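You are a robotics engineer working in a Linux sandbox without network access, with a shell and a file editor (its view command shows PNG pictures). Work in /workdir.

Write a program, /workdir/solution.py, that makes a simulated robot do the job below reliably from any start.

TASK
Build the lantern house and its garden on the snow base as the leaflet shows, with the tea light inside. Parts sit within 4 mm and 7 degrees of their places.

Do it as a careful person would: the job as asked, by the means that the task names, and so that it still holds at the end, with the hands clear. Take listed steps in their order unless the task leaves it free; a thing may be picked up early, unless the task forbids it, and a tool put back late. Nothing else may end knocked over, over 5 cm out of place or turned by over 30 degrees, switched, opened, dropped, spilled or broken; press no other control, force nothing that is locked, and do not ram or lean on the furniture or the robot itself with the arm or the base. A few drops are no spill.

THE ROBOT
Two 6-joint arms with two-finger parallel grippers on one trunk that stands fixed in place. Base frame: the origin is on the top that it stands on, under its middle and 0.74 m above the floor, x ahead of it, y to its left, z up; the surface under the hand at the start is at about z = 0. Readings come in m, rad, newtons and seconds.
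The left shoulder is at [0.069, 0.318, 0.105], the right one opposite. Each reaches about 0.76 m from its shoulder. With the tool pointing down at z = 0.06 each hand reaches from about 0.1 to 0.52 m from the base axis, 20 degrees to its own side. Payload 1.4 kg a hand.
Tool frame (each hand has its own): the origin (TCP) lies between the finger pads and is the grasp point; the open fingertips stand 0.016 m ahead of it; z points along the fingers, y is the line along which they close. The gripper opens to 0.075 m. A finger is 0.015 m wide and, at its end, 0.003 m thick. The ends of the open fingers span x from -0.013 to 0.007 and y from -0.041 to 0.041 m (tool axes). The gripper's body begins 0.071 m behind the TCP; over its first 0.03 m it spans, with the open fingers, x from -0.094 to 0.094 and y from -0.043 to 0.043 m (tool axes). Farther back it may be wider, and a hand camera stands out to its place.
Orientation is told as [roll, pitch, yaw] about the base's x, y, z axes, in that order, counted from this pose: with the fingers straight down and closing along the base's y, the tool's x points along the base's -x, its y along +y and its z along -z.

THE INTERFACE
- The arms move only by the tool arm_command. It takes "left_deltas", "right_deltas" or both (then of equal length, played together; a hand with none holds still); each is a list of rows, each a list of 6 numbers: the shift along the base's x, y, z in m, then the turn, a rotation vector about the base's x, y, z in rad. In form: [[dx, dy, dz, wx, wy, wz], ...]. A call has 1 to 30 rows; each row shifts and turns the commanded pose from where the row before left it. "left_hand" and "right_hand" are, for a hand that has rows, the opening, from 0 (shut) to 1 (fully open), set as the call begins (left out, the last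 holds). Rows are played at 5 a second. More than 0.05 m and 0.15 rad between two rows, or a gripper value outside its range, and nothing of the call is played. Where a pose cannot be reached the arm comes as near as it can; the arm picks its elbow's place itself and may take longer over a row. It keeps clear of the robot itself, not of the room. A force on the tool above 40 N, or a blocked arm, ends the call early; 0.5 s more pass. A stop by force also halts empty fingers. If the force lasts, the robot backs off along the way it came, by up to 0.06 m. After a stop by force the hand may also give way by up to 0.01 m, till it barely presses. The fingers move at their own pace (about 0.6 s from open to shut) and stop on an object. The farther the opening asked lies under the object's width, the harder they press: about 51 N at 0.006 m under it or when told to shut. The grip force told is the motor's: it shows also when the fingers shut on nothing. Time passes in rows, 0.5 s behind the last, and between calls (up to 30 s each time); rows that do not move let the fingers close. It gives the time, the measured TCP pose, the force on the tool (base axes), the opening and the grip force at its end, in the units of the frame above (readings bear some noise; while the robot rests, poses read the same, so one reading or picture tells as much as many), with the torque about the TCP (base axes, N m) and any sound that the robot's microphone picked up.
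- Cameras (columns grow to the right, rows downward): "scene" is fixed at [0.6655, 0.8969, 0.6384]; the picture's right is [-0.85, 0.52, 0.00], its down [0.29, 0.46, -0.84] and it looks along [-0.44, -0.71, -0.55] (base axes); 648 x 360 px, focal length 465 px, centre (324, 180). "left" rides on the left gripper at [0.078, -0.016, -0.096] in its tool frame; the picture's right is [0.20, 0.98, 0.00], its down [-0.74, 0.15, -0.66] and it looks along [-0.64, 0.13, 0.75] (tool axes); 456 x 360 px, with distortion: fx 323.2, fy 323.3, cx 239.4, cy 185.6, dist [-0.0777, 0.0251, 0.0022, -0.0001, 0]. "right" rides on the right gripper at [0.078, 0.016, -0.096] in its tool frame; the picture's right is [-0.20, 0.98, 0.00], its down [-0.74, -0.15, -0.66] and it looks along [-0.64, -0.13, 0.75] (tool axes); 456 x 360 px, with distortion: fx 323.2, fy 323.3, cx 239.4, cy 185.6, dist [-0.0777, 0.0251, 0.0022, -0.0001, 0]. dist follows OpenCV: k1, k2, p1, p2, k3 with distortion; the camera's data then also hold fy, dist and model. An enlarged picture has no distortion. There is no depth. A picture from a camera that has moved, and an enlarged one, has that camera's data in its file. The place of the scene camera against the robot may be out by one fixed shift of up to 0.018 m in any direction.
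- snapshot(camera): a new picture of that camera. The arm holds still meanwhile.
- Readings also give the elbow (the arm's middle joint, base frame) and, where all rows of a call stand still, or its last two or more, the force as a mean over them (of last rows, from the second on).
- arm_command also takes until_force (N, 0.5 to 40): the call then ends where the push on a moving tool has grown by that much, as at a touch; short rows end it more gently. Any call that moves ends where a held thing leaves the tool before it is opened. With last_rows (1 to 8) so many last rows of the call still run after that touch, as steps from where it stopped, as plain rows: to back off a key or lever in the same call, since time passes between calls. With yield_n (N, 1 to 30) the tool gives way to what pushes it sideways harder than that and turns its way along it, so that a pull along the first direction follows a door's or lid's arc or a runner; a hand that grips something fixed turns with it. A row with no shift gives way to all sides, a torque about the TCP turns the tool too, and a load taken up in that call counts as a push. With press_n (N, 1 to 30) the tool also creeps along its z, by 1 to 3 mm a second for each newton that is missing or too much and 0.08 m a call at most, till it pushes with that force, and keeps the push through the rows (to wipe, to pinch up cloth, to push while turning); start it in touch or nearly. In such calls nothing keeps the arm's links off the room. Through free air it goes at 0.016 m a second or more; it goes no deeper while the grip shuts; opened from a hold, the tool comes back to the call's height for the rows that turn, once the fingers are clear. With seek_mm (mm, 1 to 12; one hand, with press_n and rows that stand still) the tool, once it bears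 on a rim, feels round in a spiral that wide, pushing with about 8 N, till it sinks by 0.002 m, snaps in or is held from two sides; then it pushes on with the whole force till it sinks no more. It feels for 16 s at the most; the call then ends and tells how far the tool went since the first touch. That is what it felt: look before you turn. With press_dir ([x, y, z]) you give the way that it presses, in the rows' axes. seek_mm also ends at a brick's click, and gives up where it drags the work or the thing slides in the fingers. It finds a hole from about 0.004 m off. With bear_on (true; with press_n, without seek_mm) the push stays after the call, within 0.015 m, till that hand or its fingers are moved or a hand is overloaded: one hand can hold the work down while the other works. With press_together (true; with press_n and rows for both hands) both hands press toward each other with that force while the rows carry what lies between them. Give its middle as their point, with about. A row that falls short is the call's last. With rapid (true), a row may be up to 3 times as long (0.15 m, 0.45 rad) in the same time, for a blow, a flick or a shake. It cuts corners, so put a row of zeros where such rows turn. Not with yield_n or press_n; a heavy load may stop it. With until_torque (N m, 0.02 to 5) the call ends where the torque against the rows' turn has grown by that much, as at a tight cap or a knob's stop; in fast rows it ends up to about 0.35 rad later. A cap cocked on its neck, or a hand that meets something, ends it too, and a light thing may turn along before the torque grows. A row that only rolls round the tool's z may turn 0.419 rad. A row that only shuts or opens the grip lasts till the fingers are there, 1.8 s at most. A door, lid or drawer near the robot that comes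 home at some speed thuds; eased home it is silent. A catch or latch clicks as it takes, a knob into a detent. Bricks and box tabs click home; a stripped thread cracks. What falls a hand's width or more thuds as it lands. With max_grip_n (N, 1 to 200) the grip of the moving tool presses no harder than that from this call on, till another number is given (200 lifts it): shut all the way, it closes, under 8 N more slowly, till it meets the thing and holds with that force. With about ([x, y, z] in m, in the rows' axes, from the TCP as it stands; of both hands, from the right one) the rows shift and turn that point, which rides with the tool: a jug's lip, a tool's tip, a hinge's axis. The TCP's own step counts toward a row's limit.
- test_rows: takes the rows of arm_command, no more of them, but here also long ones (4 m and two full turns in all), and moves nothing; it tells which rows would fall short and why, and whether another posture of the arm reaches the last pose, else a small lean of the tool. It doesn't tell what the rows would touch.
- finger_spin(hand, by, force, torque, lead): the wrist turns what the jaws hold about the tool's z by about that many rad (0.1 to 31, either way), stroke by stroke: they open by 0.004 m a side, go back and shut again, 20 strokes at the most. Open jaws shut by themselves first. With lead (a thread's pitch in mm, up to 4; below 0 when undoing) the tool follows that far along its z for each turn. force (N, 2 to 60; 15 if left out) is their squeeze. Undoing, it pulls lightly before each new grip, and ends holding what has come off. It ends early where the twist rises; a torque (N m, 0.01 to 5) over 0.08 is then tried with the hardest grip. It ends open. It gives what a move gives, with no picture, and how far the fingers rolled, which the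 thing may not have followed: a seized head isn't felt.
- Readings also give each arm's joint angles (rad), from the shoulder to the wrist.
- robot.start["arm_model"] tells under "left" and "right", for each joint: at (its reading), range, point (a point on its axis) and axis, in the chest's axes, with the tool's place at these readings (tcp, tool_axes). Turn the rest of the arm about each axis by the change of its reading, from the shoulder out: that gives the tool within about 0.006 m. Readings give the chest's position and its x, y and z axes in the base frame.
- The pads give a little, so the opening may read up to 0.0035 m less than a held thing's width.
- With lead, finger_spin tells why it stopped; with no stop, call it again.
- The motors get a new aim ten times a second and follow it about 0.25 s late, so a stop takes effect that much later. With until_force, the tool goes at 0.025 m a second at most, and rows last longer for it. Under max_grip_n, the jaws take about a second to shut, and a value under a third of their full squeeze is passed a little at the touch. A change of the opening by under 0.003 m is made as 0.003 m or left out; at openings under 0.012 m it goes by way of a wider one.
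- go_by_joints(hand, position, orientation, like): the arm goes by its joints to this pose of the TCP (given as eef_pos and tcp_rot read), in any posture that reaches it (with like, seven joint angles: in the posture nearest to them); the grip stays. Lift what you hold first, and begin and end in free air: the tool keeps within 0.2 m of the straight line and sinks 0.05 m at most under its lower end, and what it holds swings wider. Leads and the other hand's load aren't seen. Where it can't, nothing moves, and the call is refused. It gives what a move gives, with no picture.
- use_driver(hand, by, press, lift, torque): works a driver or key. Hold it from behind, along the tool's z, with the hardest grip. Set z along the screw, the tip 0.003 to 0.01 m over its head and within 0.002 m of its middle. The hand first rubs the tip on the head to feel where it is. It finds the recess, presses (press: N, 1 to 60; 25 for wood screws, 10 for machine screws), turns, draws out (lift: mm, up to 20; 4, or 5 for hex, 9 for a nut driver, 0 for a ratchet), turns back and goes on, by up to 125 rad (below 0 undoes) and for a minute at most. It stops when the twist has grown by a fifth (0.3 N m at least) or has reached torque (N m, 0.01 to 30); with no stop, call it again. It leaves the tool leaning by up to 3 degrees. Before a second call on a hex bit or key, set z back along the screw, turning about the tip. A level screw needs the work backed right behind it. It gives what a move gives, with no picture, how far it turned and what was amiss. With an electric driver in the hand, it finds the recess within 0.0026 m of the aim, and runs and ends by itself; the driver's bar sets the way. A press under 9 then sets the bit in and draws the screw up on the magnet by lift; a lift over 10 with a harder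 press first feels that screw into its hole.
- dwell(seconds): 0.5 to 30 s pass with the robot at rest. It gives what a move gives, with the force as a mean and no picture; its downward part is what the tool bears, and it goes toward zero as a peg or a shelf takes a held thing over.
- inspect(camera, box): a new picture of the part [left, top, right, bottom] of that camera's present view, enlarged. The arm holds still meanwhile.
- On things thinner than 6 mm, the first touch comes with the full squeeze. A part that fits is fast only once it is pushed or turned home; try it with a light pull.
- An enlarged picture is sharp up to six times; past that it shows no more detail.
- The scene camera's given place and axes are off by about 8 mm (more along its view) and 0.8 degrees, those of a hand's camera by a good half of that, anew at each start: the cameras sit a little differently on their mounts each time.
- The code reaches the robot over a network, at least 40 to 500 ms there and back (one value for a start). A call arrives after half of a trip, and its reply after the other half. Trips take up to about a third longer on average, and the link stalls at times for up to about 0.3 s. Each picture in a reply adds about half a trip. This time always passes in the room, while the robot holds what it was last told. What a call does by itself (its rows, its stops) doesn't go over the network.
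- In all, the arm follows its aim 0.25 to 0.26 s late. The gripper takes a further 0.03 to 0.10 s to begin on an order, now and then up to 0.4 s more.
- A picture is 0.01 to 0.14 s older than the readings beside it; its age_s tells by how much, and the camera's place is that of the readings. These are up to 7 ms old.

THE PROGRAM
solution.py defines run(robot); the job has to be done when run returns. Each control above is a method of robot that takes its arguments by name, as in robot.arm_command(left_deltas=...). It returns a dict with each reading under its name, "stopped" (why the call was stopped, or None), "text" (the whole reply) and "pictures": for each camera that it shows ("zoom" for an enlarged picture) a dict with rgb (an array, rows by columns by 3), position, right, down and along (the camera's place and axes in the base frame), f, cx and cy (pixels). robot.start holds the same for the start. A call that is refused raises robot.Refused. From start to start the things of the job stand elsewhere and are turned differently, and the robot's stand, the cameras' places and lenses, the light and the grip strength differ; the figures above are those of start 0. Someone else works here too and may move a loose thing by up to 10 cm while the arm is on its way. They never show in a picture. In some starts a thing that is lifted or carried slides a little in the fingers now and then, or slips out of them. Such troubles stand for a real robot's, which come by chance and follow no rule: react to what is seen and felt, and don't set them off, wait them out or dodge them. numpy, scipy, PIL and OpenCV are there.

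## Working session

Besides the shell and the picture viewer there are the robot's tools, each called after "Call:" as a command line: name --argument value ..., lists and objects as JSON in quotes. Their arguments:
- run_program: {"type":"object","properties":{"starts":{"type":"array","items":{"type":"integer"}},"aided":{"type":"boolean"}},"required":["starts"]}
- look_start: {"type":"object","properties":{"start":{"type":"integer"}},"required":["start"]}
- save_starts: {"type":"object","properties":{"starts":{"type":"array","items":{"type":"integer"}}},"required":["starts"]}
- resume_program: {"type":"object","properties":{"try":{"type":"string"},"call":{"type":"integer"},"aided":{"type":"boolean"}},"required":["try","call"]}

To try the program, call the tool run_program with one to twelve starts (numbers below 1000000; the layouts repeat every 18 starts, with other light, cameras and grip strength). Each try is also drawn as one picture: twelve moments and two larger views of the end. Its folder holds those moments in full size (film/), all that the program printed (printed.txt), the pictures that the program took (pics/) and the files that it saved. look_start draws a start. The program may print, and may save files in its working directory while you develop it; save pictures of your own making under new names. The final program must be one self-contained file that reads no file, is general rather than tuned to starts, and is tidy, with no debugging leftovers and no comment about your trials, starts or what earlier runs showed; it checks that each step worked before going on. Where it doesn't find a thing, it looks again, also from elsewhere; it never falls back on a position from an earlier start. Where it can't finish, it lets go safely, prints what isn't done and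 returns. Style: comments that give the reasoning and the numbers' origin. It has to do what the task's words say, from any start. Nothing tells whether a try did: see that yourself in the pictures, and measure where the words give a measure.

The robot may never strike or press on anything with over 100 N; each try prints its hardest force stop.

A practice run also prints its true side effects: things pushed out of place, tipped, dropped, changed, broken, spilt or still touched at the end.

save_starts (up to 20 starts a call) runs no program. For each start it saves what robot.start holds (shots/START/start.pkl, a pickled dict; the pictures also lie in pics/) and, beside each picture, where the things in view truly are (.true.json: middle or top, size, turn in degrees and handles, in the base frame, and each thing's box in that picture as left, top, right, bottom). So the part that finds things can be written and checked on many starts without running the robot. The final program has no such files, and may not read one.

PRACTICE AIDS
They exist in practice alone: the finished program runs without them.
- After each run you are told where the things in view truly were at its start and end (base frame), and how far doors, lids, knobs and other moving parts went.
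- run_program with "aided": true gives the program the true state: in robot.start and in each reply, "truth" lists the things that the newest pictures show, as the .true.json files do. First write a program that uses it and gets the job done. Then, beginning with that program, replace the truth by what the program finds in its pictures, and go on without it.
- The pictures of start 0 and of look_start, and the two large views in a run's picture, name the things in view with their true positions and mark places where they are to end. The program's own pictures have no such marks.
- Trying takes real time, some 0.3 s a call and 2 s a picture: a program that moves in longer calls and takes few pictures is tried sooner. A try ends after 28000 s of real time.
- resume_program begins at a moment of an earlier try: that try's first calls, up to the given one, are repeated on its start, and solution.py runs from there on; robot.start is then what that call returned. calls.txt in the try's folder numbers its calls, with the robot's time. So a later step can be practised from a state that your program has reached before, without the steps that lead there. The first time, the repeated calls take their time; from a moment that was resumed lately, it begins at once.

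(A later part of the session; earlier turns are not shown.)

```bash
cd /workdir && cat src/d_kit.py src/d_tool.py
```

```text
# ---------------------------------------------------------------- the kit
# Sizes are in mm, measured by fitting each shape to close pictures of the part; the places are the leaflet's.
# A part's origin is the middle of its foot. The base's x runs to the right and its y away from the garden path.

BASE_TOP, TAB, PEG_DEPTH = 20, 9.5, 10
WELL, WELL_RADIUS, WELL_DEPTH = (-5, 15), 19.7, 7
SLOTS = {"left wall": (-47.5, 15, 90), "right wall": (37.5, 15, 90), "red gable": (-5, -27, 0),
         "white gable": (-5, 57, 0), "fence": (-78, -66, 0)}
HOLES = {"star": (-98, -18), "small tree": (95, 50), "tall tree": (-98, 45), "snowman": (92, -40)}
RACK_SLOTS = {"white gable": 105, "red gable": 50, "right wall": -5, "left wall": -60, "fence": -115}
BLOCK_TOP = 16
STAR_HOLE = (35, 0)


def spot(x, y, z, yaw=0):
    return standing(x * MM, y * MM, z * MM, yaw * DEG)


def cut(x, y, length, width, top, paint):
    """The rim of a rectangular opening in a top face."""
    return Mark([(u, v, top) for u, v in rectangle(x - length / 2, x + length / 2, y - width / 2, y + width / 2)[::-1]], EZ, paint)


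def bore(x, y, radius, top, paint):
    return Mark([(u, v, top) for u, v in arc(radius, x, y, 360, 20, 18)], EZ, paint)


def ball(radius, z):
    return turned(arc(radius, 0, z, -80, 80, 17))


def peg(top):
    return turned([(3, 0), (4, 1), (4, top)], WOOD)


def plate(right_half, paint, *windows):
    """A plate on its tab. Heights count from the shoulder; the windows are printed on both faces."""
    pieces = [Solid(mirrored([(x, z + TAB) for x, z in right_half]), 5, paint),
              Solid(mirrored([(23.7, 0), (24.9, 1.2), (24.9, TAB + 1)]), 4.6, BIRCH)]
    for x0, x1, z0, z1 in windows:
        for s in (1, -1):
            pieces.append(Mark([(s * x, -s * 2.5, z + TAB) for x, z in rectangle(x0, x1, z0, z1)[::-1]], -s * EY, paint))
    return pieces


def base_body():
    slots = [cut(x, y, *((5.4, 50.4) if yaw else (50.4, 5.4)), BASE_TOP, WHITE) for x, y, yaw in SLOTS.values()]
    holes = [bore(x, y, 4.25, BASE_TOP, WHITE) for x, y in HOLES.values()]
    path = cut(-5, -57.5, 28, 51, BASE_TOP, WHITE)
    return Body(block(260, 170, BASE_TOP), bore(*WELL, WELL_RADIUS, BASE_TOP, WHITE), path, *slots, *holes)


def fence_body():
    pickets = [p for x in (30, 15, 0) for p in ((x + 4, 8), (x + 4, 30.5), (x, 35), (x - 4, 30.5), (x - 4, 8))]
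    return Body(*plate([(36, 0), (36, 8)] + pickets[:-2], WOOD), Solid(rectangle(-36, 36, 18.5 + TAB, 24.3 + TAB), 4, WOOD))


def roof_body():
    """The ridge runs along x."""
    slopes = Solid([(0, 57.6), (57.5, 0), (60, 2.6), (0, 62.6), (-60, 2.6), (-57.5, 0)], 110, SLATE, spot(0, 0, 0, 90))
    return Body(slopes, Solid(rectangle(-55, 55, 59, 79), 18), bore(0, 0, 4.3, 79, WHITE))


def star_body():
    points = [arc((18, 7.9)[k % 2], 0, 95, 90 + 36 * k, 0, 1)[0] for k in range(10)]
    return Body(peg(89), Solid(points, 9, GOLD))


def snowman_body():
    """He looks along -y."""
    nose = turned([(2.2, 12), (0.3, 22)], ORANGE, spot(0, 0, 54.1) @ turn(0, np.pi / 2))
    return Body(peg(11), ball(18, 27.8), ball(13, 54.1), rod(11.4, 42.6, 45.7, BLUE),
                turned([(3, 66), (3, 74.5), (1.5, 76)], WOOD), nose)


# Points of the snowman's nose, eyes and buttons, and their paints.
FACE = np.array([(0, -y, 54.1) for y in range(14, 20)]
                + [(4.7, -12, 58.5), (-4.7, -12, 58.5), (0, -16.7, 20), (0, -18.6, 27), (0, -17.6, 33.8)]) * MM
FACE_PAINTS = np.array([ORANGE] * 6 + [BLACK] * 5)


def leaflet_body():
    """The board leans back from y = -96 at its foot to y = 96 at its top."""
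    return Body(Solid([(-96.5, 2), (-93, 0), (96.5, 263), (93, 265)], 420, WHITE, turn(2, np.pi / 2)))


class Seat:
    """A place for a part on a host (None for the table). A tab or peg sinks into it by `depth`; with none, the part is
    only laid there. It comes down off the place by `aside` (the host's axes), clear of its neighbours."""

    def __init__(self, host, on_host, depth=0, aside=(0, 0, 0)):
        self.host, self.on_host, self.depth, self.own_aside = host, on_host, depth * MM, np.array(aside) * MM

    @property
    def pose(self):
        return self.on_host if self.host is None else self.host.pose @ self.on_host

    @property
    def aside(self):
        return self.pose[:3, :3] @ self.own_aside


class Thing:
    """Something on the table. Its pose is kept against its `host`: the thing or the arm that bears it, if any."""

    def __init__(self, name, body, turns=1, rests=(0,), grips=(), guises=None):
        self.name, self.body, self.grips = name, body, grips
        self.squeeze = 15 if name == "tea light" else 40  # newtons; its shell is thin plastic, and all else is wood
        self.printed = name == "leaflet" or name in SLOTS
        self.turns, self.guises = (turn(2, np.arange(n) * 2 * np.pi / n) for n in (turns, guises or turns))
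        self.has_face = len(self.turns) < len(self.guises)
        self.rests = np.array([shift(z=-apply(T, body.edges[:, 0])[:, 2].min()) @ T for T in turn(0, np.array(rests) * DEG)])
        self.host, self.on_host, self.lost = None, None, False
        self.rest = self.rests[0]                        # how it lay on the table when it was last taken from there
        self.home, self.spares, self.target = None, [], None   # its seat in the leaflet, others that fit it, the next one

    @property
    def pose(self):
        return self.on_host if self.host is None else self.host.pose @ self.on_host

    @pose.setter
    def pose(self, T):
        self.on_host = T if self.host is None else inv(self.host.pose) @ T

    @property
    def root(self):
        return self.host.root if isinstance(self.host, Thing) else self

    @property
    def placed(self):
        """Whether it has a pose at all, be it only the one where it was last seen."""
        return self.root.on_host is not None

    @property
    def found(self):
        return self.placed and not self.root.lost

    @property
    def at_home(self):
        return self.host is self.home.host and norm(self.miss(self.home)[:3]) < 0.01

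    def put(self, host, T):
        self.host, self.lost = host, False
        self.pose = T

    def level(self):
        """Lay a board flat on the table again, after looks that have placed it against one arm's posture."""
        self.pose = standing(*place_of(self.pose)[:2], 0, yaw_of(self.pose))

    def lose(self):
        self.put(None, self.pose)
        self.lost = True

    def miss(self, seat):
        """The step from the thing's place on the seat to where its middle is, for the best of its like turns."""
        middle = shift(z=self.body.middle[2])
        steps = step_between(np.eye(4), inv(seat.pose @ self.turns @ middle) @ self.pose @ middle)
        return steps[norm(steps[:, 3:]).argmin()] * [1, 1, 1, 1, 1, len(self.turns) < ROUND]


ROUND = 24                                               # a round part is tried at so many turns about its axis


def grip(z, width, price=0.0, x=0, tips=8, turn_by=0):
    """The fingers close on a point (x, z) of the part, along its y unless turned, and reach `tips` beyond it."""
    return spot(x, 0, z, turn_by), width * MM, tips * MM, price


def kit():
    """The things by name, the parts in the leaflet's order.

    turns: in how many turns about its axis a part is the same. guises: in how many its outline alone is.
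    rests: the tilts (degrees) at which it can rest.
    """
    gable = [(45, 0), (45, 65), (0, 110)]
    wall = Body(*plate([(39, 0), (39, 62.5)], RED, (4.9, 31.4, 20.5, 48.8), (-31.4, -4.9, 20.5, 48.8)))
    tea_light = Body(turned([(18, 0), (19, 1), (19, 18.3), (18, 20)]), turned([(2.8, 20), (4.5, 26), (3.2, 32), (0.5, 38)], AMBER))
    small_tree = [(16.5, 20), (16.5, 23), (9.9, 38.3), (13.1, 38.3), (5.9, 55.4), (8.5, 55.4), (1.1, 75)]
    tall_tree = [(22, 20), (22, 25), (13.3, 50), (17.5, 50), (7.85, 78), (11.3, 78), (1, 110)]
    wall_grips = [grip(52, 5)]
    gable_grips = [grip(95, 5), grip(78, 5, 0.2), grip(62, 5, 0.5, 25)]
    things = [
        Thing("base", base_body(), guises=2),
        Thing("leaflet", leaflet_body()),
        Thing("rack", Body(block(110, 270, BLOCK_TOP, BEECH), *(cut(0, y, 50.4, 5.4, BLOCK_TOP, BEECH) for y in RACK_SLOTS.values()))),
        Thing("garden block", Body(block(115, 210, BLOCK_TOP, BEECH))),
        Thing("tea light", tea_light, ROUND, (0, 90), [grip(16, 38, tips=5)]),
        Thing("left wall", wall, 2, (0, 90), wall_grips),
        Thing("right wall", wall, 2, (0, 90), wall_grips),
        Thing("red gable", Body(*plate(gable, RED, (-15.2, 15.2, 0.5, 47.5), (-13.2, 13.2, 55.7, 84))), 2, (0, 90), gable_grips),
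        Thing("white gable", Body(*plate(gable, WHITE, (-15.2, 15.2, 33.7, 66))), 2, (0, 90), gable_grips),
        Thing("roof", roof_body(), 2, (0, 135), [grip(72, 18)]),
        Thing("chimney", Body(peg(11.5), rod(8.5, 11.5, 39, ORANGE), rod(10.4, 39, 42.5)), ROUND, (0, 86, 180), [grip(40.5, 20.8)]),
        # A tree is held by its widest rim. Higher up, the fingertips may wedge on the cone below and press it down.
        Thing("tall tree", Body(peg(20), turned(tall_tree, DARK_GREEN)), ROUND, (0, 100),
              [grip(23, 44, tips=5), grip(50, 35, 5, tips=4)]),
        Thing("small tree", Body(peg(20), turned(small_tree, LIGHT_GREEN)), ROUND, (0, 102),
              [grip(22, 33, tips=5), grip(38.5, 26.2, 6, tips=3)]),
        Thing("star", star_body(), 2, (0, 90), [grip(95, 9), grip(60, 8, 1), grip(60, 8, 1.5, turn_by=90)]),
        Thing("snowman", snowman_body(), 1, (0, 102), [grip(27.8, 36, tips=7), grip(54.1, 26, 1.5, tips=5)], guises=ROUND),
        Thing("fence", fence_body(), 2, (0, 90), [grip(32, 5), grip(32, 5, 0.5, 15), grip(32, 5, 1, 28)]),
        Thing("hat", Body(turned([(13.5, 0), (13.5, 3), (9.5, 3), (9.5, 18)], BLACK)), ROUND, (0, 105, 180), [grip(14, 19, tips=7)]),
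    ]
    things = {thing.name: thing for thing in things}
    base, holes = things["base"], []
    for name, (x, y, yaw) in SLOTS.items():
        thing, outward = things[name], {"red gable": -8, "white gable": 8}.get(name, 0)
        thing.home = Seat(base, spot(x, y, BASE_TOP - TAB, yaw), TAB, (0, outward, 0))
        thing.host, thing.on_host = things["rack"], spot(0, RACK_SLOTS[name], BLOCK_TOP - TAB)
        thing.spares = [Seat(thing.host, spot(0, y, BLOCK_TOP - TAB), TAB) for y in RACK_SLOTS.values()]
    for name, (x, y) in HOLES.items():
        things[name].home = Seat(base, spot(x, y, BASE_TOP - PEG_DEPTH), PEG_DEPTH)
        holes.append(things[name].home)
    for name in (*HOLES, "chimney"):
        things[name].spares = [Seat(base, hole.on_host, PEG_DEPTH) for hole in holes]
    # The gripper is just as wide as the way past the star, so the fence goes in leaning away by half its slot's play.
    things["fence"].home.on_host = things["fence"].home.on_host @ turn(0, 2.5 * DEG)
    things["tea light"].home = Seat(base, spot(*WELL, BASE_TOP - WELL_DEPTH), WELL_DEPTH)
    things["roof"].home = Seat(base, spot(*WELL, 73, 90))
    things["chimney"].home = Seat(things["roof"], spot(0, 0, 67.5), 11.5)
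    things["hat"].home = Seat(things["snowman"], spot(0, 0, 67), 9)
    things["star"].host, things["star"].on_host = things["garden block"], spot(*STAR_HOLE, BLOCK_TOP - PEG_DEPTH)
    return things


# ---------------------------------------------------------------- the gripper and the links
# A finger (mm, tool frame), measured in side views of the gripper. One edge runs straight along x = 6; the columns
# give z, the x of the slanted edge and the thickness.

FINGER = np.array([(16, -5.3, 2.6), (0, -19.5, 5.4), (-9.6, -29, 7.2), (-30, -49, 14.8), (-40, -60, 20),
                   (-58, -93, 28), (-70, -93, 30)]) * MM
FINGER_EDGE = 6 * MM
FINGERTIP = np.array([-1.5, 0, 16]) * MM                 # the middle of the pads, drawn out to the tips' level


def finger_balls():
    """Balls (x, y, z, radius) that fill the finger at +y when it is shut."""
    balls = []
    for z in np.array([14.5, 9, 2, -6, -15, -25, -36, -48, -60]) * MM:
        radius = np.interp(-z, -FINGER[:, 0], FINGER[:, 2]) / 2
        far = np.interp(radius / 2 - z, -FINGER[:, 0], FINGER[:, 1])
        count = int(np.ceil((FINGER_EDGE - far - 2 * radius) / max(0.006, 1.3 * radius))) + 1
        balls += [(x, radius, z, radius) for x in np.linspace(far + radius, FINGER_EDGE - radius, count)]
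    return np.array(balls)


FINGER_BALLS = finger_balls()
# The fingers' carriages reach across the gap between them, from 62 mm behind the TCP on.
PALM_BALLS = np.array([(x, y, -0.074, 0.012) for x in np.linspace(-0.083, -0.007, 6) for y in np.linspace(-0.033, 0.033, 5)]
                      + [(0.004, y, -0.067, 0.007) for y in np.linspace(-0.024, 0.024, 9)]
                      + [(-0.044, 0, z, 0.032) for z in (-0.112, -0.14, -0.17)] + [(-0.083, 0, -0.1, 0.018)])
LINK_BALLS = (np.array([(0, 0, z, 0.045) for z in np.linspace(0.05, UPPER_ARM, 5)]),
              np.array([(x, 0, 0.06, 0.045) for x in np.linspace(0.03, FOREARM[0], 6)]),
              np.array([(0, 0, 0.035, 0.04), (0.045, 0, 0, 0.04), (0.045, 0, 0.035, 0.035)]))
LINK_COUNT = sum(map(len, LINK_BALLS))


def tool_balls(hand, gap):
    """Balls that fill the gripper with its fingers `gap` apart, and the camera on its stalk."""
    finger = FINGER_BALLS + [0, gap / 2, 0, 0]
    stalk = np.linspace([-0.01, 0, -0.12, 0.008], [0.065, -0.014 * SIDE[hand], -0.11, 0.008], 7)
    camera = [(0.083, -0.017 * SIDE[hand], -0.105, 0.018)]
    return np.vstack([finger, finger * [1, -1, 1, 1], PALM_BALLS, stalk, camera])


def finger_lines(gap):
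    """The edges of both fingers that the hand's own camera sees against the table."""
    z, far, thickness = FINGER[:4].T
    outer = np.stack([0 * z + FINGER_EDGE, gap / 2 + thickness, z], 1)[::-1]
    inner = np.stack([far, 0 * z + gap / 2, z], 1)
    tip = [(FINGER_EDGE, gap / 2, z[0])]
    marks = []
    for s in (1, -1):
        marks.append(Mark((np.vstack([outer, tip]) * [1, s, 1] / MM)[::s], EX, BLACK, closed=False))
        marks.append(Mark((np.vstack([tip, inner]) * [1, s, 1] / MM)[::s], -s * EY, BLACK, closed=False))
    return Body(*marks)


def gripper_lumps(gap):
    """Corners of convex lumps that together cover what the camera sees of its own gripper."""
    rings = [[(x, gap / 2 + y, z) for x in (FINGER_EDGE, far) for y in (0, thickness)] for z, far, thickness in FINGER]
    lumps = [np.array(a + b) * [1, s, 1] for a, b in zip(rings, rings[1:]) for s in (1, -1)]
    return lumps + [np.stack(combinations([-0.094, 0.006], [-0.046, 0.046], [-0.062, -0.08]), 1)]
```

```bash
cd /workdir && cat src/e_vision.py
```

```text
# ---------------------------------------------------------------- pictures

import os;PCT=float(os.environ.get("PCT",80))
FAINT_EDGE = 0.03                                        # change of colour a pixel, against the colour, of a faint edge
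SHADE = np.float32([1, -0.04, 0.07])
EDGE_BIAS = 0.4 * MM                                     # chamfers and shade move an outline by this much
EDGE_NOISE = 1.0                                         # pixels; generous, as neighbouring edge points err alike


def likeness(tones, paint, upward=0.0):
    """How well (0 to 1) each tone agrees with a paint, or with its own row of paints.

    The less a face points upward, the darker it may be; shade is warm, as it is lit by the oak top.
    """
    paint = np.asarray(paint, np.float32)
    miss = tones - paint[..., :3]
    shade = np.clip(-miss[..., 0], 0, 1 - 0.7 * np.float32(upward))
    miss = (miss + shade[..., None] * SHADE) / paint[..., [3, 4, 4]]
    return np.exp(-dot(miss, miss) / 4)


def sample(image, pixels, outside=None):
    """The image's values at pixels (... x 2) that need not be whole."""
    flat = np.reshape(pixels, (-1, 2))
    grid = np.zeros((len(flat) // 512 + 1, 512, 2), np.float32)
    grid.reshape(-1, 2)[:len(flat)] = flat
    values = cv2.remap(image, grid, None, cv2.INTER_LINEAR, borderValue=outside or 0,
                       borderMode=cv2.BORDER_REPLICATE if outside is None else cv2.BORDER_CONSTANT)
    return values.reshape((-1,) + image.shape[2:])[:len(flat)].reshape(np.shape(pixels)[:-1] + image.shape[2:])


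class Lens:
    def __init__(self, data):
        self.focal = np.array([data["f"], data.get("fy") or data["f"]])
        self.centre = np.array([data["cx"], data["cy"]])
        self.distortion = np.zeros(5) if data.get("dist") is None else np.array(data["dist"])
        self.size = np.array(np.shape(data["rgb"])[1::-1])

    def bend(self, xy):
        k1, k2, p1, p2, _ = self.distortion
        x, y = xy[..., 0], xy[..., 1]
        r2 = x * x + y * y
        grow = 1 + k1 * r2 + k2 * r2 * r2
        return np.stack([x * grow + 2 * p1 * x * y + p2 * (r2 + 2 * x * x), y * grow + p1 * (r2 + 2 * y * y) + 2 * p2 * x * y], -1)

    def pixels(self, seen):
        """Pixels of points given in the camera's frame."""
        return self.bend(np.clip(seen[..., :2] / np.maximum(seen[..., 2:], MM), -3, 3)) * self.focal + self.centre

    def rays(self, pixels):
        xy = bent = (pixels - self.centre) / self.focal
        for _ in range(3):
            xy = xy + bent - self.bend(xy)
        return np.insert(xy, 2, 1, -1)

    def cover(self, lumps, grow):
        """A mask of the convex lumps with these corners (camera frame), grown by some pixels."""
        mask = np.zeros(self.size[::-1], np.uint8)
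        for corners in lumps:
            corners = corners[corners[:, 2] > 0.01]
            if len(corners):
                cv2.fillConvexPoly(mask, cv2.convexHull(np.round(self.pixels(corners)).astype(np.int32)), 1)
        return cv2.dilate(mask, np.ones((2 * grow + 1,) * 2, np.uint8)).astype(np.float32)


class Picture:
    """`pose` is the camera's; `blind` marks the pixels of the own gripper and `known` those that need no explaining."""

    def __init__(self, data, pose):
        self.lens, self.pose = Lens(data), pose
        self.rgb = np.asarray(data["rgb"], np.float32)
        self.blind = np.zeros(self.rgb.shape[:2], np.float32)
        self.scale_to(self.white())
        self.table = likeness(self.tones, OAK, 1)
        self.known = self.table.copy()

    def scale_to(self, white):
        logs = np.log(self.rgb / white + 0.06).astype(np.float32)
        self.tones = np.dstack([logs.mean(-1), logs[..., 0] - logs[..., 1], logs[..., 2] - logs[..., 1]])

    def balance(self, points):
        """Glare on the oak misleads; where these points of a white top are in view, the lighter ones tell white better."""
        pixels = self.pixels(points)
        pixels = pixels[self.shows(pixels)]
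        tones = sample(self.tones, pixels)
        pixels = pixels[(norm(tones[:, 1:]) < 0.2) & (tones[:, 0] > -0.9)]
        if len(pixels) > 10:
            self.scale_to(np.percentile(sample(self.rgb, pixels), PCT, 0))

    def white(self):
        """Exposure and colour cast change from picture to picture; the oak top, or else the lightest spot, tells them."""
        colours = self.rgb[::3, ::3].reshape(-1, 3) + 1
        red, blue = np.log(colours[:, 0] / colours[:, 1]), np.log(colours[:, 2] / colours[:, 1])
        oak = (np.abs(red - blue - 0.55) < 0.2) & (np.abs(red - 0.17) < 0.12) & (colours[:, 1] > 40)
        return np.median(colours[oak], 0) / [0.63, 0.52, 0.39] if oak.mean() > 0.03 else np.percentile(colours, 97, 0)

    def pixels(self, points):
        return self.lens.pixels((points - place_of(self.pose)) @ self.pose[:3, :3])

    def on_level(self, pixels, height):
        """Where the rays through these pixels reach the given height."""
        ray = self.lens.rays(pixels) @ self.pose[:3, :3].T
        return place_of(self.pose) + ray * ((height - self.pose[2, 3]) / np.minimum(ray[..., 2], -0.05))[..., None]

    def shows(self, pixels):
        return sample(self.blind, pixels, outside=1) < 0.01

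    def explain(self, lumps, paints=None):
        """Mark the pixels that these convex lumps cover as known, so that a search is not drawn to them.

        With paints, pixels of other colours stay unexplained: they belong to something in front."""
        at = np.nonzero(self.lens.cover([apply(inv(self.pose), lump) for lump in lumps], 2))
        like = 1 if paints is None else 2 * np.max([likeness(self.tones[at], paint) for paint in paints], 0)
        self.known[at] = np.maximum(self.known[at], np.minimum(like, 1))

    def news(self, pixels, paints):
        """How much these pixels speak for something of these paints that is not yet known."""
        return likeness(sample(self.tones, pixels), paints) * (1 - sample(self.known, pixels, outside=1))


# ---------------------------------------------------------------- fitting a body's edges into pictures

def outward(rows, eye):
    """The direction across each edge, square to the line of sight, that leads out of the body."""
    point, direction, _, _, out = rows.transpose(1, 0, 2)
    across = unit(np.cross(direction, point - eye))
    return across * np.where(dot(across, out) < 0, -1, 1)[:, None]


class Outline:
    """The edges of a body that a picture should show, and where along each one's normal the picture has an edge."""

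    def __init__(self, picture, body, T, obstacles, reach, marks=True):
        eye = place_of(inv(T) @ picture.pose)
        point, _, face_a, face_b, _ = body.edges.transpose(1, 0, 2)
        front_a, front_b = (dot(eye - point, face) > 0 for face in (face_a, face_b))
        crease = front_a & front_b & (dot(face_a, face_b) < 0.5)
        k = np.nonzero(((front_a != front_b) | crease) & (face_b.any(1) | marks))[0]
        k = k[picture.shows(picture.pixels(apply(T, point[k])))]
        lifted = apply(T, point[k] + 0.7 * MM * unit(face_a[k] + face_b[k]))
        k = k[~hidden(place_of(picture.pose), lifted, [(body, T, 0), *obstacles])]
        rows = carried(T, body.edges[k])
        out = outward(rows, place_of(picture.pose))
        a_within = np.where(crease[k], dot(rows[:, 2] - rows[:, 3], out) < 0, front_a[k])
        self.picture, self.points, self.paints, self.creases = picture, point[k], body.edge_paint[k], crease[k]
        self.upward = np.where(a_within[:, None], rows[:, 2:4, 2], rows[:, 3:1:-1, 2])
        self.pixels, self.normals = picture.pixels(rows[:, 0]), unit((out @ picture.pose[:3, :3])[:, :2])
        self.targets, self.plain = self.find(reach)

    def find(self, reach):
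        """The likeliest edge within `reach` pixels of each point, and how plain it is (0 to 1)."""
        steps = np.arange(-2 * reach - 6, 2 * reach + 7) / 2
        pixels = self.pixels[:, None] + steps[:, None] * self.normals[:, None]
        sideways = self.normals[:, None, ::-1] * [1, -1]
        colours = sum(sample(self.picture.rgb, pixels + s * sideways) for s in (-1, 0, 1)) / 3
        smooth = colours[:, :-2] + 2 * colours[:, 1:-1] + colours[:, 2:]
        slope = norm(smooth[:, 2:] - smooth[:, :-2])[:, 3:-3] / 4
        middle, before, after = slope[:, 1:-1], slope[:, :-2], slope[:, 2:]
        contrast = middle / (norm(colours[:, :-12] + colours[:, 12:]) / 2 + 30)
        tones, seen = sample(self.picture.tones, pixels), self.picture.shows(pixels)
        inner, outer = (likeness(tones, self.paints[:, None], self.upward[:, n, None]) for n in (0, 1))
        inner, outer = np.maximum(inner[:, :-12], inner[:, 2:-10]), outer[:, 12:]
        plain = contrast ** 2 / (contrast ** 2 + FAINT_EDGE ** 2) * (0.1 + 0.9 * inner)
        plain *= (middle >= before) & (middle > after) & seen[:, 2:-10] & seen[:, 10:-2]
        beyond = np.where(self.creases[:, None], 0.2 + outer, 1 - 0.6 * outer)
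        best = (plain * beyond * contrast ** 0.3 * np.exp(-(steps[6:-6] / reach) ** 2)).argmax(1)
        at = np.arange(len(best)), best
        peak = np.clip((after - before)[at] / np.maximum(2 * middle - before - after, 1e-6)[at] / 4, -0.25, 0.25)
        return self.pixels + (steps[6:-6][best] + peak)[:, None] * self.normals, plain[at]

    def linearise(self, T, frame):
        """How each edge's miss (pixels) changes with a small step of the pose T in `frame`, and the miss itself."""
        points = apply(T, self.points)
        seen = apply(inv(self.picture.pose), points)
        pull = np.c_[self.normals, -dot(self.normals, seen[:, :2]) / seen[:, 2]] * self.picture.lens.focal[0] / seen[:, 2:]
        pull = pull @ (inv(self.picture.pose) @ frame)[:3, :3]
        return np.c_[pull, np.cross(apply(inv(frame), points), pull)], dot(self.targets - self.picture.pixels(points), self.normals)


class Fit:
    """A pose fitted to edges: of the `expected` edge points, a number (`count`) or share (`support`) were met."""

    def __init__(self, body, T, pictures, doubt, frame=None, reaches=(6, 4, 3, 2, 2), obstacles=(), start=None, zoom=1):
        """T is the pose expected, to within `doubt`: three shifts and three turns about the axes of `frame`.

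        Edges are sought within ever fewer pixels, `zoom` times as many at first. Marks lie too close together for that."""
        prior = np.diag(np.asarray(doubt, float) ** -2)
        self.frame = frame = pose(p=apply(T, body.middle[None])[0]) if frame is None else frame
        self.pose = T if start is None else start
        for reach, factor in zip(reaches, np.geomspace(zoom, 1, len(reaches))):
            marks, reach = reach <= 6 or not body.solids, round(reach * factor)
            self.outlines = [Outline(picture, body, self.pose, obstacles, reach, marks) for picture in pictures]
            plain = np.concatenate([o.plain for o in self.outlines])
            for scale in reach * np.array([0.6, 0.35, 0.25, 0.25]):
                A, miss = (np.concatenate(x) for x in zip(*(o.linearise(self.pose, frame) for o in self.outlines)))
                weight = plain / (1 + (miss / scale) ** 2) ** 2 / EDGE_NOISE ** 2
                self.information = (A.T * weight) @ A
                step = np.linalg.solve(self.information + prior, (A.T * weight) @ miss - prior @ step_in(frame, T, self.pose))
                self.pose = moved(self.pose, step, frame)
        slack = np.maximum(1, EDGE_BIAS * norm(A[:, :3]))
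        met = ((plain > 0.3) & (np.abs(miss) < slack))[~np.concatenate([o.creases for o in self.outlines])]
        self.expected, self.count, self.support = len(met), met.sum(), met.sum() / (len(met) + 5)
        self.spread = np.linalg.inv(self.information + prior)

    def merit(self):
        return self.count * self.support


# ---------------------------------------------------------------- searching pictures for a body

def agreement(pictures, body, poses, depth):
    """For each pose, how far the pictures show the body's paints up to `depth` inside its outline and not outside."""
    total, weight = np.zeros(len(poses)), np.zeros(len(poses))
    point, _, face_a, face_b, _ = body.sketch.transpose(1, 0, 2)
    depths = depth * (0.618 * np.arange(len(point)) % 1)
    for picture in pictures:
        seen = inv(picture.pose) @ poses
        middle = apply(seen, body.middle[None])[:, 0]
        bound = picture.lens.size / 2 + picture.lens.focal * body.radius / np.maximum(middle[:, 2:], 0.05) / 2
        near = np.nonzero((np.abs(picture.lens.pixels(middle) - picture.lens.size / 2) < bound).all(1))[0]
        eye = place_of(inv(seen[near]))
        front_a, front_b = (eye @ face.T > dot(point, face) for face in (face_a, face_b))
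        k, j = np.nonzero(front_a != front_b)
        out = outward(body.sketch[j], eye[k]) * (depths[j] + 1.5 * norm(point[j] - eye[k]) / picture.lens.focal[0])[:, None]
        R, p = seen[near, :3, :3][k], seen[near, :3, 3][k]
        inner, outer = (picture.lens.pixels(np.einsum("nij,nj->ni", R, point[j] + s * out) + p) for s in (-1, 1))
        share = picture.shows(inner) / np.bincount(k)[k]
        value = picture.news(inner, body.sketch_paint[j]) * (1 - 0.95 * picture.news(outer, body.sketch_paint[j]))
        total[near] += np.bincount(k, share * value, len(near))
        weight[near] += np.bincount(k, share, len(near))
    return total / (weight + 0.5)


def guesses(pictures, body, rests, count):
    """Resting poses that lay a random point of the body's skin on a random pixel of that paint."""
    poses = []
    paints, which = np.unique(body.skin_paint, axis=0, return_inverse=True)
    for n, paint in enumerate(paints):
        pixels = [np.stack(combinations(*(np.arange(1, size, 2) for size in p.lens.size)), 1) for p in pictures]
        odds = [p.news(at, paint) ** 3 * p.shows(at) for p, at in zip(pictures, pixels)]
        for picture, at, chance in zip(pictures, pixels, odds):
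            share = int(count / len(paints) * np.sqrt(chance.sum()) / (sum(np.sqrt(x.sum()) for x in odds) + 1))
            if share:
                T = turn(2, RANDOM.uniform(0, 2 * np.pi, share)) @ RANDOM.choice(rests, share)
                point = apply(T, RANDOM.choice(body.skin[which == n, :1], share))[:, 0]
                ground = picture.on_level(RANDOM.choice(at, share, p=chance / chance.sum()), point[:, 2])
                poses.append(pose(p=(ground - point) * LEVEL) @ T)
    return np.vstack(poses + [np.zeros((0, 4, 4))])


def refine(pictures, thing, poses, possible, loose=0.0, keep=4):
    """The best few distinct poses, with their agreement, after shaking the guesses about less and less.

    They stay on their level unless `loose` (rad) allows for cameras that point otherwise than thought.
    """
    body = thing.body
    marks = body.middle + body.radius * np.eye(3)
    for size, count in ((0.3, 48), (0.2, 32), (0.13, 20), (0.08, 12), (0.05, 8), (0.03, 6), (0.015, keep)):
        poses = poses[possible(poses)]
        value = agreement(pictures, body, poses, max(size, 0.1) * body.radius)
        order = np.argsort(-value)[:1000]
        places, best = apply(poses, marks), []
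        while len(order) and len(best) < count:
            best.append(order[0])
            twins = apply(poses[order[0]] @ thing.guises, marks)
            order = order[norm(places[order, None] - twins).max(2).min(1) > 0.5 * body.radius]
        poses, value = poses[best], value[best]
        if count == keep or not len(poses):
            return poses, value
        poses = np.repeat(poses, 900 // count, 0)
        shake = RANDOM.normal(size=(len(poses), 6)) * size * RANDOM.uniform(0.1, 1, (len(poses), 1))
        shake[::900 // count] = 0
        shake *= [body.radius, body.radius, 5 * loose * body.radius, 5 * loose, 5 * loose, 1]
        poses = stepped(poses @ pose(p=body.middle), shake) @ pose(p=-body.middle)
```

```bash
cd /workdir && cat src/f_arm.py src/g_plan.py
```

```text
# ---------------------------------------------------------------- an arm as it truly stands
# The motors read each joint a few degrees off, shoulder and elbow sag with reach, and the camera sits a little off
# its mount. These fourteen errors are fitted to pictures of the fingers and of the base.

USUAL_ERRORS = np.r_[np.zeros(6), 0.04, 0.03, np.zeros(6)]
ERROR_SPREAD = np.r_[[2.2 * DEG] * 6, 0.015, 0.015, [4 * MM] * 3, [0.4 * DEG] * 3]
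PLAY = np.r_[[0.6 * MM] * 3, [0.15 * DEG] * 3]           # what such a fit leaves unexplained at the camera


def camera_pose(data):
    return pose(rot(rotvec(np.stack([data["right"], data["down"], data["along"]], 1))), data["position"])


def joint_errors(errors, q):
    """True joint angles less their readings."""
    elbow, wrist = (x[..., None] for x in hand_reach(q))
    return errors[:6] + (elbow + wrist) * errors[6] * np.eye(6)[1] + wrist * errors[7] * np.eye(6)[2]


class Sighting:
    """Where a camera saw the base from joint readings q or, without q, its own fingers."""

    def __init__(self, arm, picture, fit, q=None):
        self.arm, self.q, self.seen = arm, q, inv(picture.pose) @ fit.pose
        play = np.diag(PLAY ** 2) * (0.01 if q is None else 1)
        spread = np.linalg.inv(fit.information + np.diag(ERROR_SPREAD[8:] ** -2) / 100) + play
        self.weight = np.linalg.inv(np.linalg.cholesky(spread))

    def miss(self, errors, base):
        mount = self.arm.nominal_mount @ stepped(np.eye(4), errors[8:])
        tool = base if self.q is None else forward(self.arm.hand, self.q + joint_errors(errors, self.q))
        return self.weight @ step_between(np.eye(4), inv(tool @ mount) @ base @ inv(self.seen))


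def calibrate(arms, sightings, base):
    """Fit the arms' errors to the sightings. Gives the pose of the base, which lies flat on the table."""
    def misses(x):
        errors = {arm: USUAL_ERRORS + ERROR_SPREAD * e for arm, e in zip(arms, x[3:].reshape(len(arms), -1))}
        T = standing(x[0] / 100, x[1] / 100, 0, x[2] / 30)
        each = [s.miss(errors[s.arm], T) for s in sightings]
        return np.concatenate([x[3:]] + [miss / (1 + miss @ miss / 40) ** 0.25 for miss in each])

    first = np.r_[100 * base[:2, 3], 30 * yaw_of(base), *[(arm.errors - USUAL_ERRORS) / ERROR_SPREAD for arm in arms]]
    x = least_squares(misses, first, xtol=1e-4, ftol=1e-4).x
    for arm, e in zip(arms, x[3:].reshape(len(arms), -1)):
        arm.errors = USUAL_ERRORS + ERROR_SPREAD * e
    return standing(x[0] / 100, x[1] / 100, 0, x[2] / 30)


def rocking(poses, point, angles):
    """The tool pose(s), rocked about one point of the tool by these angles (mrad) in ever other directions.

    Friction holds each joint up to 6 mrad short of its command. Rocking keeps all of them moving, and as it dies away
    it leaves them about in the middle of that band."""
    phases = 2.4 * np.arange(len(angles))
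    turns = np.array(angles)[:, None] / 1000 * np.stack([np.cos(phases), np.sin(phases), 0.6 * np.cos(1.3 * phases)], 1)
    return stepped(poses @ pose(p=point), np.c_[0 * turns, turns]) @ pose(p=-point)


class Trouble(Exception):
    """A step did not work out."""


class Arm:
    """One arm. Poses and joint angles are the true ones, as far as they are known, unless they are called readings."""

    def __init__(self, robot, hand):
        self.robot, self.hand = robot, hand
        self.errors, self.doubt = USUAL_ERRORS, 0.025     # doubt: how far the hand may be from where it is thought
        self.load, self.load_width = None, 0
        self.refused = []                                 # postures that the robot found too near its own body
        self.read(robot.start)
        self.command, self.trim = self.reading, np.zeros(6)
        self.lens = Lens(robot.start["pictures"][hand])
        self.nominal_mount = inv(self.reading) @ camera_pose(robot.start["pictures"][hand])

    def read(self, reply):
        R = Rotation.from_euler("xyz", reply[self.hand + "_tcp_rot"]).as_matrix()
        self.reading = pose(R, reply[self.hand + "_eef_pos"]) @ FINGERS_DOWN
        self.gap, self.force = reply[self.hand + "_finger_gap"], np.array(reply[self.hand + "_wrist_force"])

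    def joints_at(self, reading):
        q = inverse(self.hand, reading)[0]
        return q + joint_errors(self.errors, q)

    def readings_of(self, q):
        return q - joint_errors(self.errors, q - joint_errors(self.errors, q))

    @property
    def q(self):
        return self.joints_at(self.reading)

    @property
    def pose(self):
        return forward(self.hand, self.q)

    @property
    def mount(self):
        return self.nominal_mount @ stepped(np.eye(4), self.errors[8:])

    def reach(self, T):
        """Joint angles for tool poses, and how far they stay from their ends, be it truly or as read."""
        q, room = inverse(self.hand, T)
        return q, np.minimum(room, joint_room(self.readings_of(q)))

    def send(self, commands, **options):
        """Play the commanded poses, which are readings. The robot takes rows to four decimals, so each row makes up for
        the rounding of the one before."""
        rows, passed = [], []
        for goal in commands:
            for command in line(self.command, goal, 0.045, 0.14):
                rows.append(step_between(self.command, command).round(4).tolist())
                self.command = stepped(self.command, rows[-1])
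                passed.append(command)
        for first in range(0, len(rows), 30):
            reply = self.robot.arm_command(**{self.hand + "_deltas": rows[first:first + 30]}, **options)
            self.read(reply)
            short = re.search(r"out of reach.*\(row (\d+): ([^;)]*)", reply["text"])
            if short and "body" in short[2]:
                self.refused.append(self.joints_at(passed[first + int(short[1]) - 1]))
            if reply["stopped"] or "out of reach" in reply["text"]:
                self.command = self.reading
                raise Trouble(f"the {self.hand} arm stopped: {reply['stopped'] or 'a pose was out of reach'}")

    def play(self, path, rest=1):
        """Go through the joint angles, one row for each, and stand still for `rest` rows."""
        self.trim = np.zeros(6)
        self.send(forward(self.hand, self.readings_of(np.array([*path] + [path[-1]] * rest))))

    def aim(self, T):
        """The reading(s) at which the tool has pose(s) T."""
        return forward(self.hand, self.readings_of(inverse(self.hand, T)[0]))

    def follow(self, poses, stride=0.008):
        """Move the tool straight to the first of the poses, and on through the others, one row for each."""
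        commands = stepped(self.aim(np.array(poses)), self.trim)
        self.send([*line(self.command, commands[0], stride, 5 * stride), *commands[1:]])

    def settle(self, T, point, within):
        """Ask again, allowing for what is missing, till this point of the tool is where it should be. Gives the miss.

        The hand sags by 3 mm at most; with twice that, something is in its way."""
        for _ in range(4):
            self.follow(rocking(T, point, (18, 15, 12, 9, 6, 3, 0, 0)))
            miss = norm(apply(T, point[None]) - apply(self.pose, point[None]))[0]
            if not within < miss < 6 * MM:
                break
            self.trim += 0.7 * step_between(self.reading, self.aim(T))
        return miss

    def downward(self, point):
        """How the command has to move, for each metre that it sinks, so that this point of the tool pushes straight down.

        The three big joints are equally stiff springs (80 N m a radian), and they give more readily one way than another."""
        levers = (apply(forward(self.hand, self.q + 1e-4 * np.eye(6)[:3]), point[None]) - apply(self.pose, point[None]))[:, 0]
        give = levers[:, 2] @ levers
        return -give / give[2]

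    def set_gap(self, gap, rows=2, **options):
        self.send([self.command] * rows, **{self.hand + "_hand": float(np.clip(gap / FULL_GAP, 0, 1))}, **options)

    def blind(self, gap, lens):
        """The pixels that the gripper covers."""
        return lens.cover([apply(inv(self.mount), lump) for lump in gripper_lumps(gap)], round(lens.focal[0] / 160))

    def look(self, middle=None, radius=None):
        """A picture. If what lies within a radius about a place would fill less than half of it, that part enlarged."""
        size, half = self.lens.size, np.inf
        if radius:
            seen = apply(inv(self.pose @ self.mount), middle[None])[0]
            half = max(self.lens.focal[1] * radius / seen[2], size[1] / 12)
        if half < size[1] / 3:
            centre = np.clip(self.lens.pixels(seen), half, size - half)
            box = np.r_[centre - half, centre + half].astype(int).tolist()
            shot = Shot(self, self.robot.inspect(camera=self.hand, box=box)["pictures"]["zoom"])
        else:
            shot = Shot(self, self.robot.snapshot(camera=self.hand)["pictures"][self.hand])
        self.reading = shot.reading
        return shot

    def cargo(self):
        return self.load and (self.load.body, self.load.on_host)

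    def holds(self, width):
        """The pads give by up to 3.5 mm."""
        return max(width - 5 * MM, 0.7 * MM) < self.gap < width + 3 * MM

    def balls(self, q, gap, load=None):
        """Centres and radii of the balls of the links, then the gripper, then a load: (body, pose in the tool)."""
        in_tool = tool_balls(self.hand, gap)
        if load:
            skin = load[0].skin[::len(load[0].skin) // 250 + 1, 0]
            in_tool = np.vstack([in_tool, np.insert(apply(load[1], skin), 3, 0, 1)])
        groups = LINK_BALLS + (in_tool,)
        centres = [apply(T, balls[:, :3]) for T, balls in zip(link_frames(self.hand, q), groups)]
        return np.concatenate(centres, -2), np.concatenate([balls[:, 3] for balls in groups])

    def lumps(self):
        centres, radii = self.balls(self.q, self.gap)
        cube = np.stack(combinations(*[[-0.8, 0.8]] * 3), 1)
        return list(centres[:LINK_COUNT, None] + radii[:LINK_COUNT, None, None] * cube)

    def as_obstacles(self, margin, q=None):
        centres, radii = self.balls(self.q if q is None else q, self.gap)
        return [(Balls(centres[k], radii[k]), np.eye(4), margin) for k in (slice(LINK_COUNT), slice(LINK_COUNT, None))]


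class Shot(Picture):
    """A picture from a hand's camera."""

    def __init__(self, arm, data):
        super().__init__(data, None)
        self.arm, self.gap = arm, arm.gap
        self.reading = camera_pose(data) @ inv(arm.nominal_mount)
        self.locate()

    def locate(self):
        self.q = self.arm.joints_at(self.reading)
        self.pose = forward(self.arm.hand, self.q) @ self.arm.mount
        self.blind = self.arm.blind(self.gap, self.lens)

    def sight_fingers(self):
        """The camera may sit up to 9 mm off, which is more than a finger's thickness, so the fit starts from many places."""
        fingers, tool = finger_lines(self.gap), forward(self.arm.hand, self.q)
        self.blind = 0 * self.blind
        starts = self.pose @ shift(*combinations(*[np.linspace(-7, 7, 5) * MM] * 2)) @ inv(self.pose) @ tool
        fits = [Fit(fingers, tool, [self], ERROR_SPREAD[8:], self.pose, (10, 8, 5, 3, 3), start=T) for T in starts]
        fit = max(fits, key=lambda fit: fit.count)
        return [Sighting(self.arm, self, fit)] if fit.support > 0.4 else []


# ---------------------------------------------------------------- keeping clear

CEILING = 0.125                                          # no loose thing is taller, so a hand above it is safe from moved ones
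TRAVEL_GAP = 0.02
JOINT_LEVER = np.array([0.35, 0.4, 0.3, 0.2, 0.18, 0.1])  # about how far the hand moves with a radian of each joint
FOOT = Body(block(72, 200, 12), rod(45, 0, 150))
MAST = Body(rod(50, 0, 90), rod(42, 0, 700, at=spot(0, 0, 60) @ turn(1, -0.29)))
WALL = Body(block(2400, 400, 1200))
STAND = Body(block(420, 190, 50))
# The cameras cannot look behind the robot, where walls and shelves may stand; the arms stay out of there.
UNSEEN = [(WALL, spot(-430, 0, 0, 90), 0)] + [(WALL, spot(x, s * y, 0), 0) for s in (1, -1) for x, y in ((-1250, 630), (0, 960))]


def foot_pose(hand):
    return pose(p=arm_foot(hand) * LEVEL)


def own_gaps(arm, q, centres, radii):
    """The least gap between the hand's balls and the arm's own foot and upper arm."""
    hand, radii = centres[:, LINK_COUNT - 3:], radii[LINK_COUNT - 3:]
    upper = apply(inv(link_frames(arm.hand, q)[0]), hand)
    upper[..., 2] -= np.clip(upper[..., 2], 0, UPPER_ARM)
    return np.minimum(clearance(hand, radii, [(FOOT, foot_pose(arm.hand), 0)]), (norm(upper) - radii).min(1) - 0.05)


def gaps(arm, q, obstacles, gap, load=None):
    """For each posture, the least gap to the table, the obstacles and the arm itself, and its lowest height.

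    The robot keeps clear of itself by its readings, so the gap has to be there both truly and as read."""
    centres, radii = arm.balls(q, gap, load)
    low = (centres[..., 2] - radii)[:, 2:].min(1)         # the first two balls belong to the shoulder
    own = own_gaps(arm, q, centres, radii)
    near = own < 0.035
    if near.any():
        readings = arm.readings_of(q[near])
        own[near] = np.minimum(own[near], own_gaps(arm, readings, *arm.balls(readings, gap)) - 2 * MM)
    refused = [norm((q - each) * JOINT_LEVER) - 0.02 for each in arm.refused]
    return np.min([clearance(centres, radii, obstacles), own, low + 5 * MM, *refused], 0), low


def dense(corners, spacing=0.006):
    """Postures close together on the straight lines between these."""
    lengths = np.r_[0, np.cumsum(norm(np.diff(corners, axis=0) * JOINT_LEVER))]
    at = np.linspace(0, lengths[-1], int(lengths[-1] / spacing) + 2)
    return np.stack([np.interp(at, lengths, joint) for joint in np.transpose(corners)], 1)


def paced(hand, path, strides=0.04):
    """Rows along a dense path that move the hand by `strides` at most, and less at its start and end."""
    T = forward(hand, path)
    steps = step_between(T[:-1], T[1:])
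    lengths = np.maximum(norm(steps[:, :3]), 0.3 * norm(steps[:, 3:])) + 1e-9
    gone = np.cumsum(lengths)
    strides = np.minimum(strides, 0.008 + 0.5 * np.minimum(gone, gone[-1] - gone))
    rows = np.r_[0, np.cumsum(lengths / strides)]
    at = np.linspace(0, rows[-1], int(rows[-1]) + 2)[1:]
    return np.stack([np.interp(at, rows, joint) for joint in path.T], 1)


def lifted(arm, q, count):
    """Postures above this one. The wrist cannot point straight down high up, so they also lean outward and draw in."""
    T = forward(arm.hand, q)
    out = unit((place_of(T) - arm_foot(arm.hand)) * LEVEL)
    rise, lean, draw = RANDOM.uniform([0.015, -0.3, -0.3], [0.2, 1, 1], (count, 3)).T
    lean, draw = (np.maximum(x, 0)[:, None] * rise[:, None] for x in (lean, draw))
    q, room = arm.reach(stepped(T, np.c_[rise[:, None] * EZ - draw * out, 5 * lean * np.cross(out, EZ)]))
    return q[room > 0.03]


def route(arm, start, goal, obstacles, gap, load=None):
    """Rows of joint angles from start to goal, or None.

    Away from both ends they keep a wide gap and stay high; where that finds no way, a smaller `share` of both will do."""
    ends = np.array([start, goal])
    end_poses, (end_gaps, end_lows) = forward(arm.hand, ends), gaps(arm, ends, obstacles, gap, load)
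    least_room = min(0.03, joint_room(ends).min() - 0.01)

    def leeway(q):
        """The gap at each posture, or -1 where it is too small or the hand too low."""
        apart = step_between(end_poses[:, None], forward(arm.hand, q))
        turned_by = 0.05 * norm(apart[..., 3:])
        needed = (np.minimum(end_gaps, share * end_gaps)[:, None] - 2 * MM + 0.1 * share * (norm(apart[..., :3]) + turned_by)).min(0)
        floor = (end_lows[:, None] - 0.012 + share * (1.2 * norm(apart[..., :2]) + turned_by)).min(0)
        have, low = gaps(arm, q, obstacles, gap, load)
        free = (have >= np.minimum(needed, TRAVEL_GAP)) & (low >= np.minimum(floor, CEILING)) & (joint_room(q) > least_room)
        return np.where(free, np.maximum(have, 0), -1)

    for spread, share in ((0.1, 0.85), (0.3, 0.7), (0.2, 0.55), (0.6, 0.55), (0.3, 0.4)):
        above = np.vstack([ends, lifted(arm, start, 50), lifted(arm, goal, 50)])
        a, b = RANDOM.choice(above, (2, 100))
        nodes = np.vstack([above[2:], a + RANDOM.random((100, 1)) * (b - a) + RANDOM.normal(0, spread, (100, 6))])
        nodes = np.vstack([ends, nodes[leeway(nodes) >= 0]])
        lengths, checked = cdist(nodes * JOINT_LEVER, nodes * JOINT_LEVER) + 0.01, np.zeros((len(nodes),) * 2, bool)
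        for _ in range(120):
            following = dijkstra(lengths, indices=1, return_predecessors=True)[1]
            chain = [0]
            while following[chain[-1]] >= 0:
                chain.append(following[chain[-1]])
            if chain[-1] != 1:
                break
            for i, j in zip(chain, chain[1:]):
                blocked = [] if checked[i, j] else leeway(dense(nodes[[i, j]], 0.012)) < 0
                if any(blocked):
                    lengths[i, j] = lengths[j, i] = np.inf
                    near = i if blocked.argmax() <= blocked[::-1].argmax() else j
                    lengths[near, ~checked[near]] *= 1.25     # other ways from beside an obstacle are likely to meet it too
                    lengths[:, near] = lengths[near]
                    break
                checked[i, j] = checked[j, i] = True
            else:
                path = dense(nodes[chain])
                return paced(arm.hand, path, np.clip(1.2 * leeway(path)[1:], 0.01, 0.04))


# ---------------------------------------------------------------- where to look from

def views(arm, points, obstacles, distances):
    """Free postures above the ceiling that look at some of the points, and which points each of them shows."""
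    count = 60000
    azimuth, roll, tilt, distance, up, aside = RANDOM.uniform([0, 0, 0.1, distances[0], 0, -0.2],
                                                              [2 * np.pi, 2 * np.pi, 1.15, distances[1], 0.35, 0.2], (count, 6)).T
    cameras = (pose(p=RANDOM.choice(points, count)) @ turn(2, azimuth) @ turn(1, np.pi - tilt) @ turn(2, roll)
               @ shift(z=-distance) @ turn(0, -up) @ turn(1, aside))
    q, room = arm.reach(cameras @ inv(arm.mount))
    q, cameras = q[room > 0.1][:800], cameras[room > 0.1][:800]
    have, low = gaps(arm, q, obstacles, arm.gap, arm.cargo())
    free = (have > TRAVEL_GAP) & (low > CEILING + arm.doubt)
    q, seen = q[free], apply(inv(cameras[free]), points)
    margin = cv2.dilate(np.pad(arm.blind(arm.gap, arm.lens)[1:-1, 1:-1], 1, constant_values=1), np.ones((21, 21), np.uint8))
    return q, (sample(margin, arm.lens.pixels(seen), outside=1) < 0.01) & (norm(seen) < 1.5 * distances[1])


def viewpoints(arm, points, distances, obstacles, screens):
    """Such postures, which points each shows past the screens, and the lines from the points to the cameras."""
    q, shown = (x[:200] for x in views(arm, points, obstacles, distances))
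    eyes = place_of(forward(arm.hand, q) @ arm.mount)
    covered = hidden(np.repeat(eyes, len(points), 0), np.tile(points, (len(eyes), 1)), [*screens, (MAST, np.eye(4), 0)])
    return q, shown & ~covered.reshape(shown.shape), eyes - points.mean(0)
```

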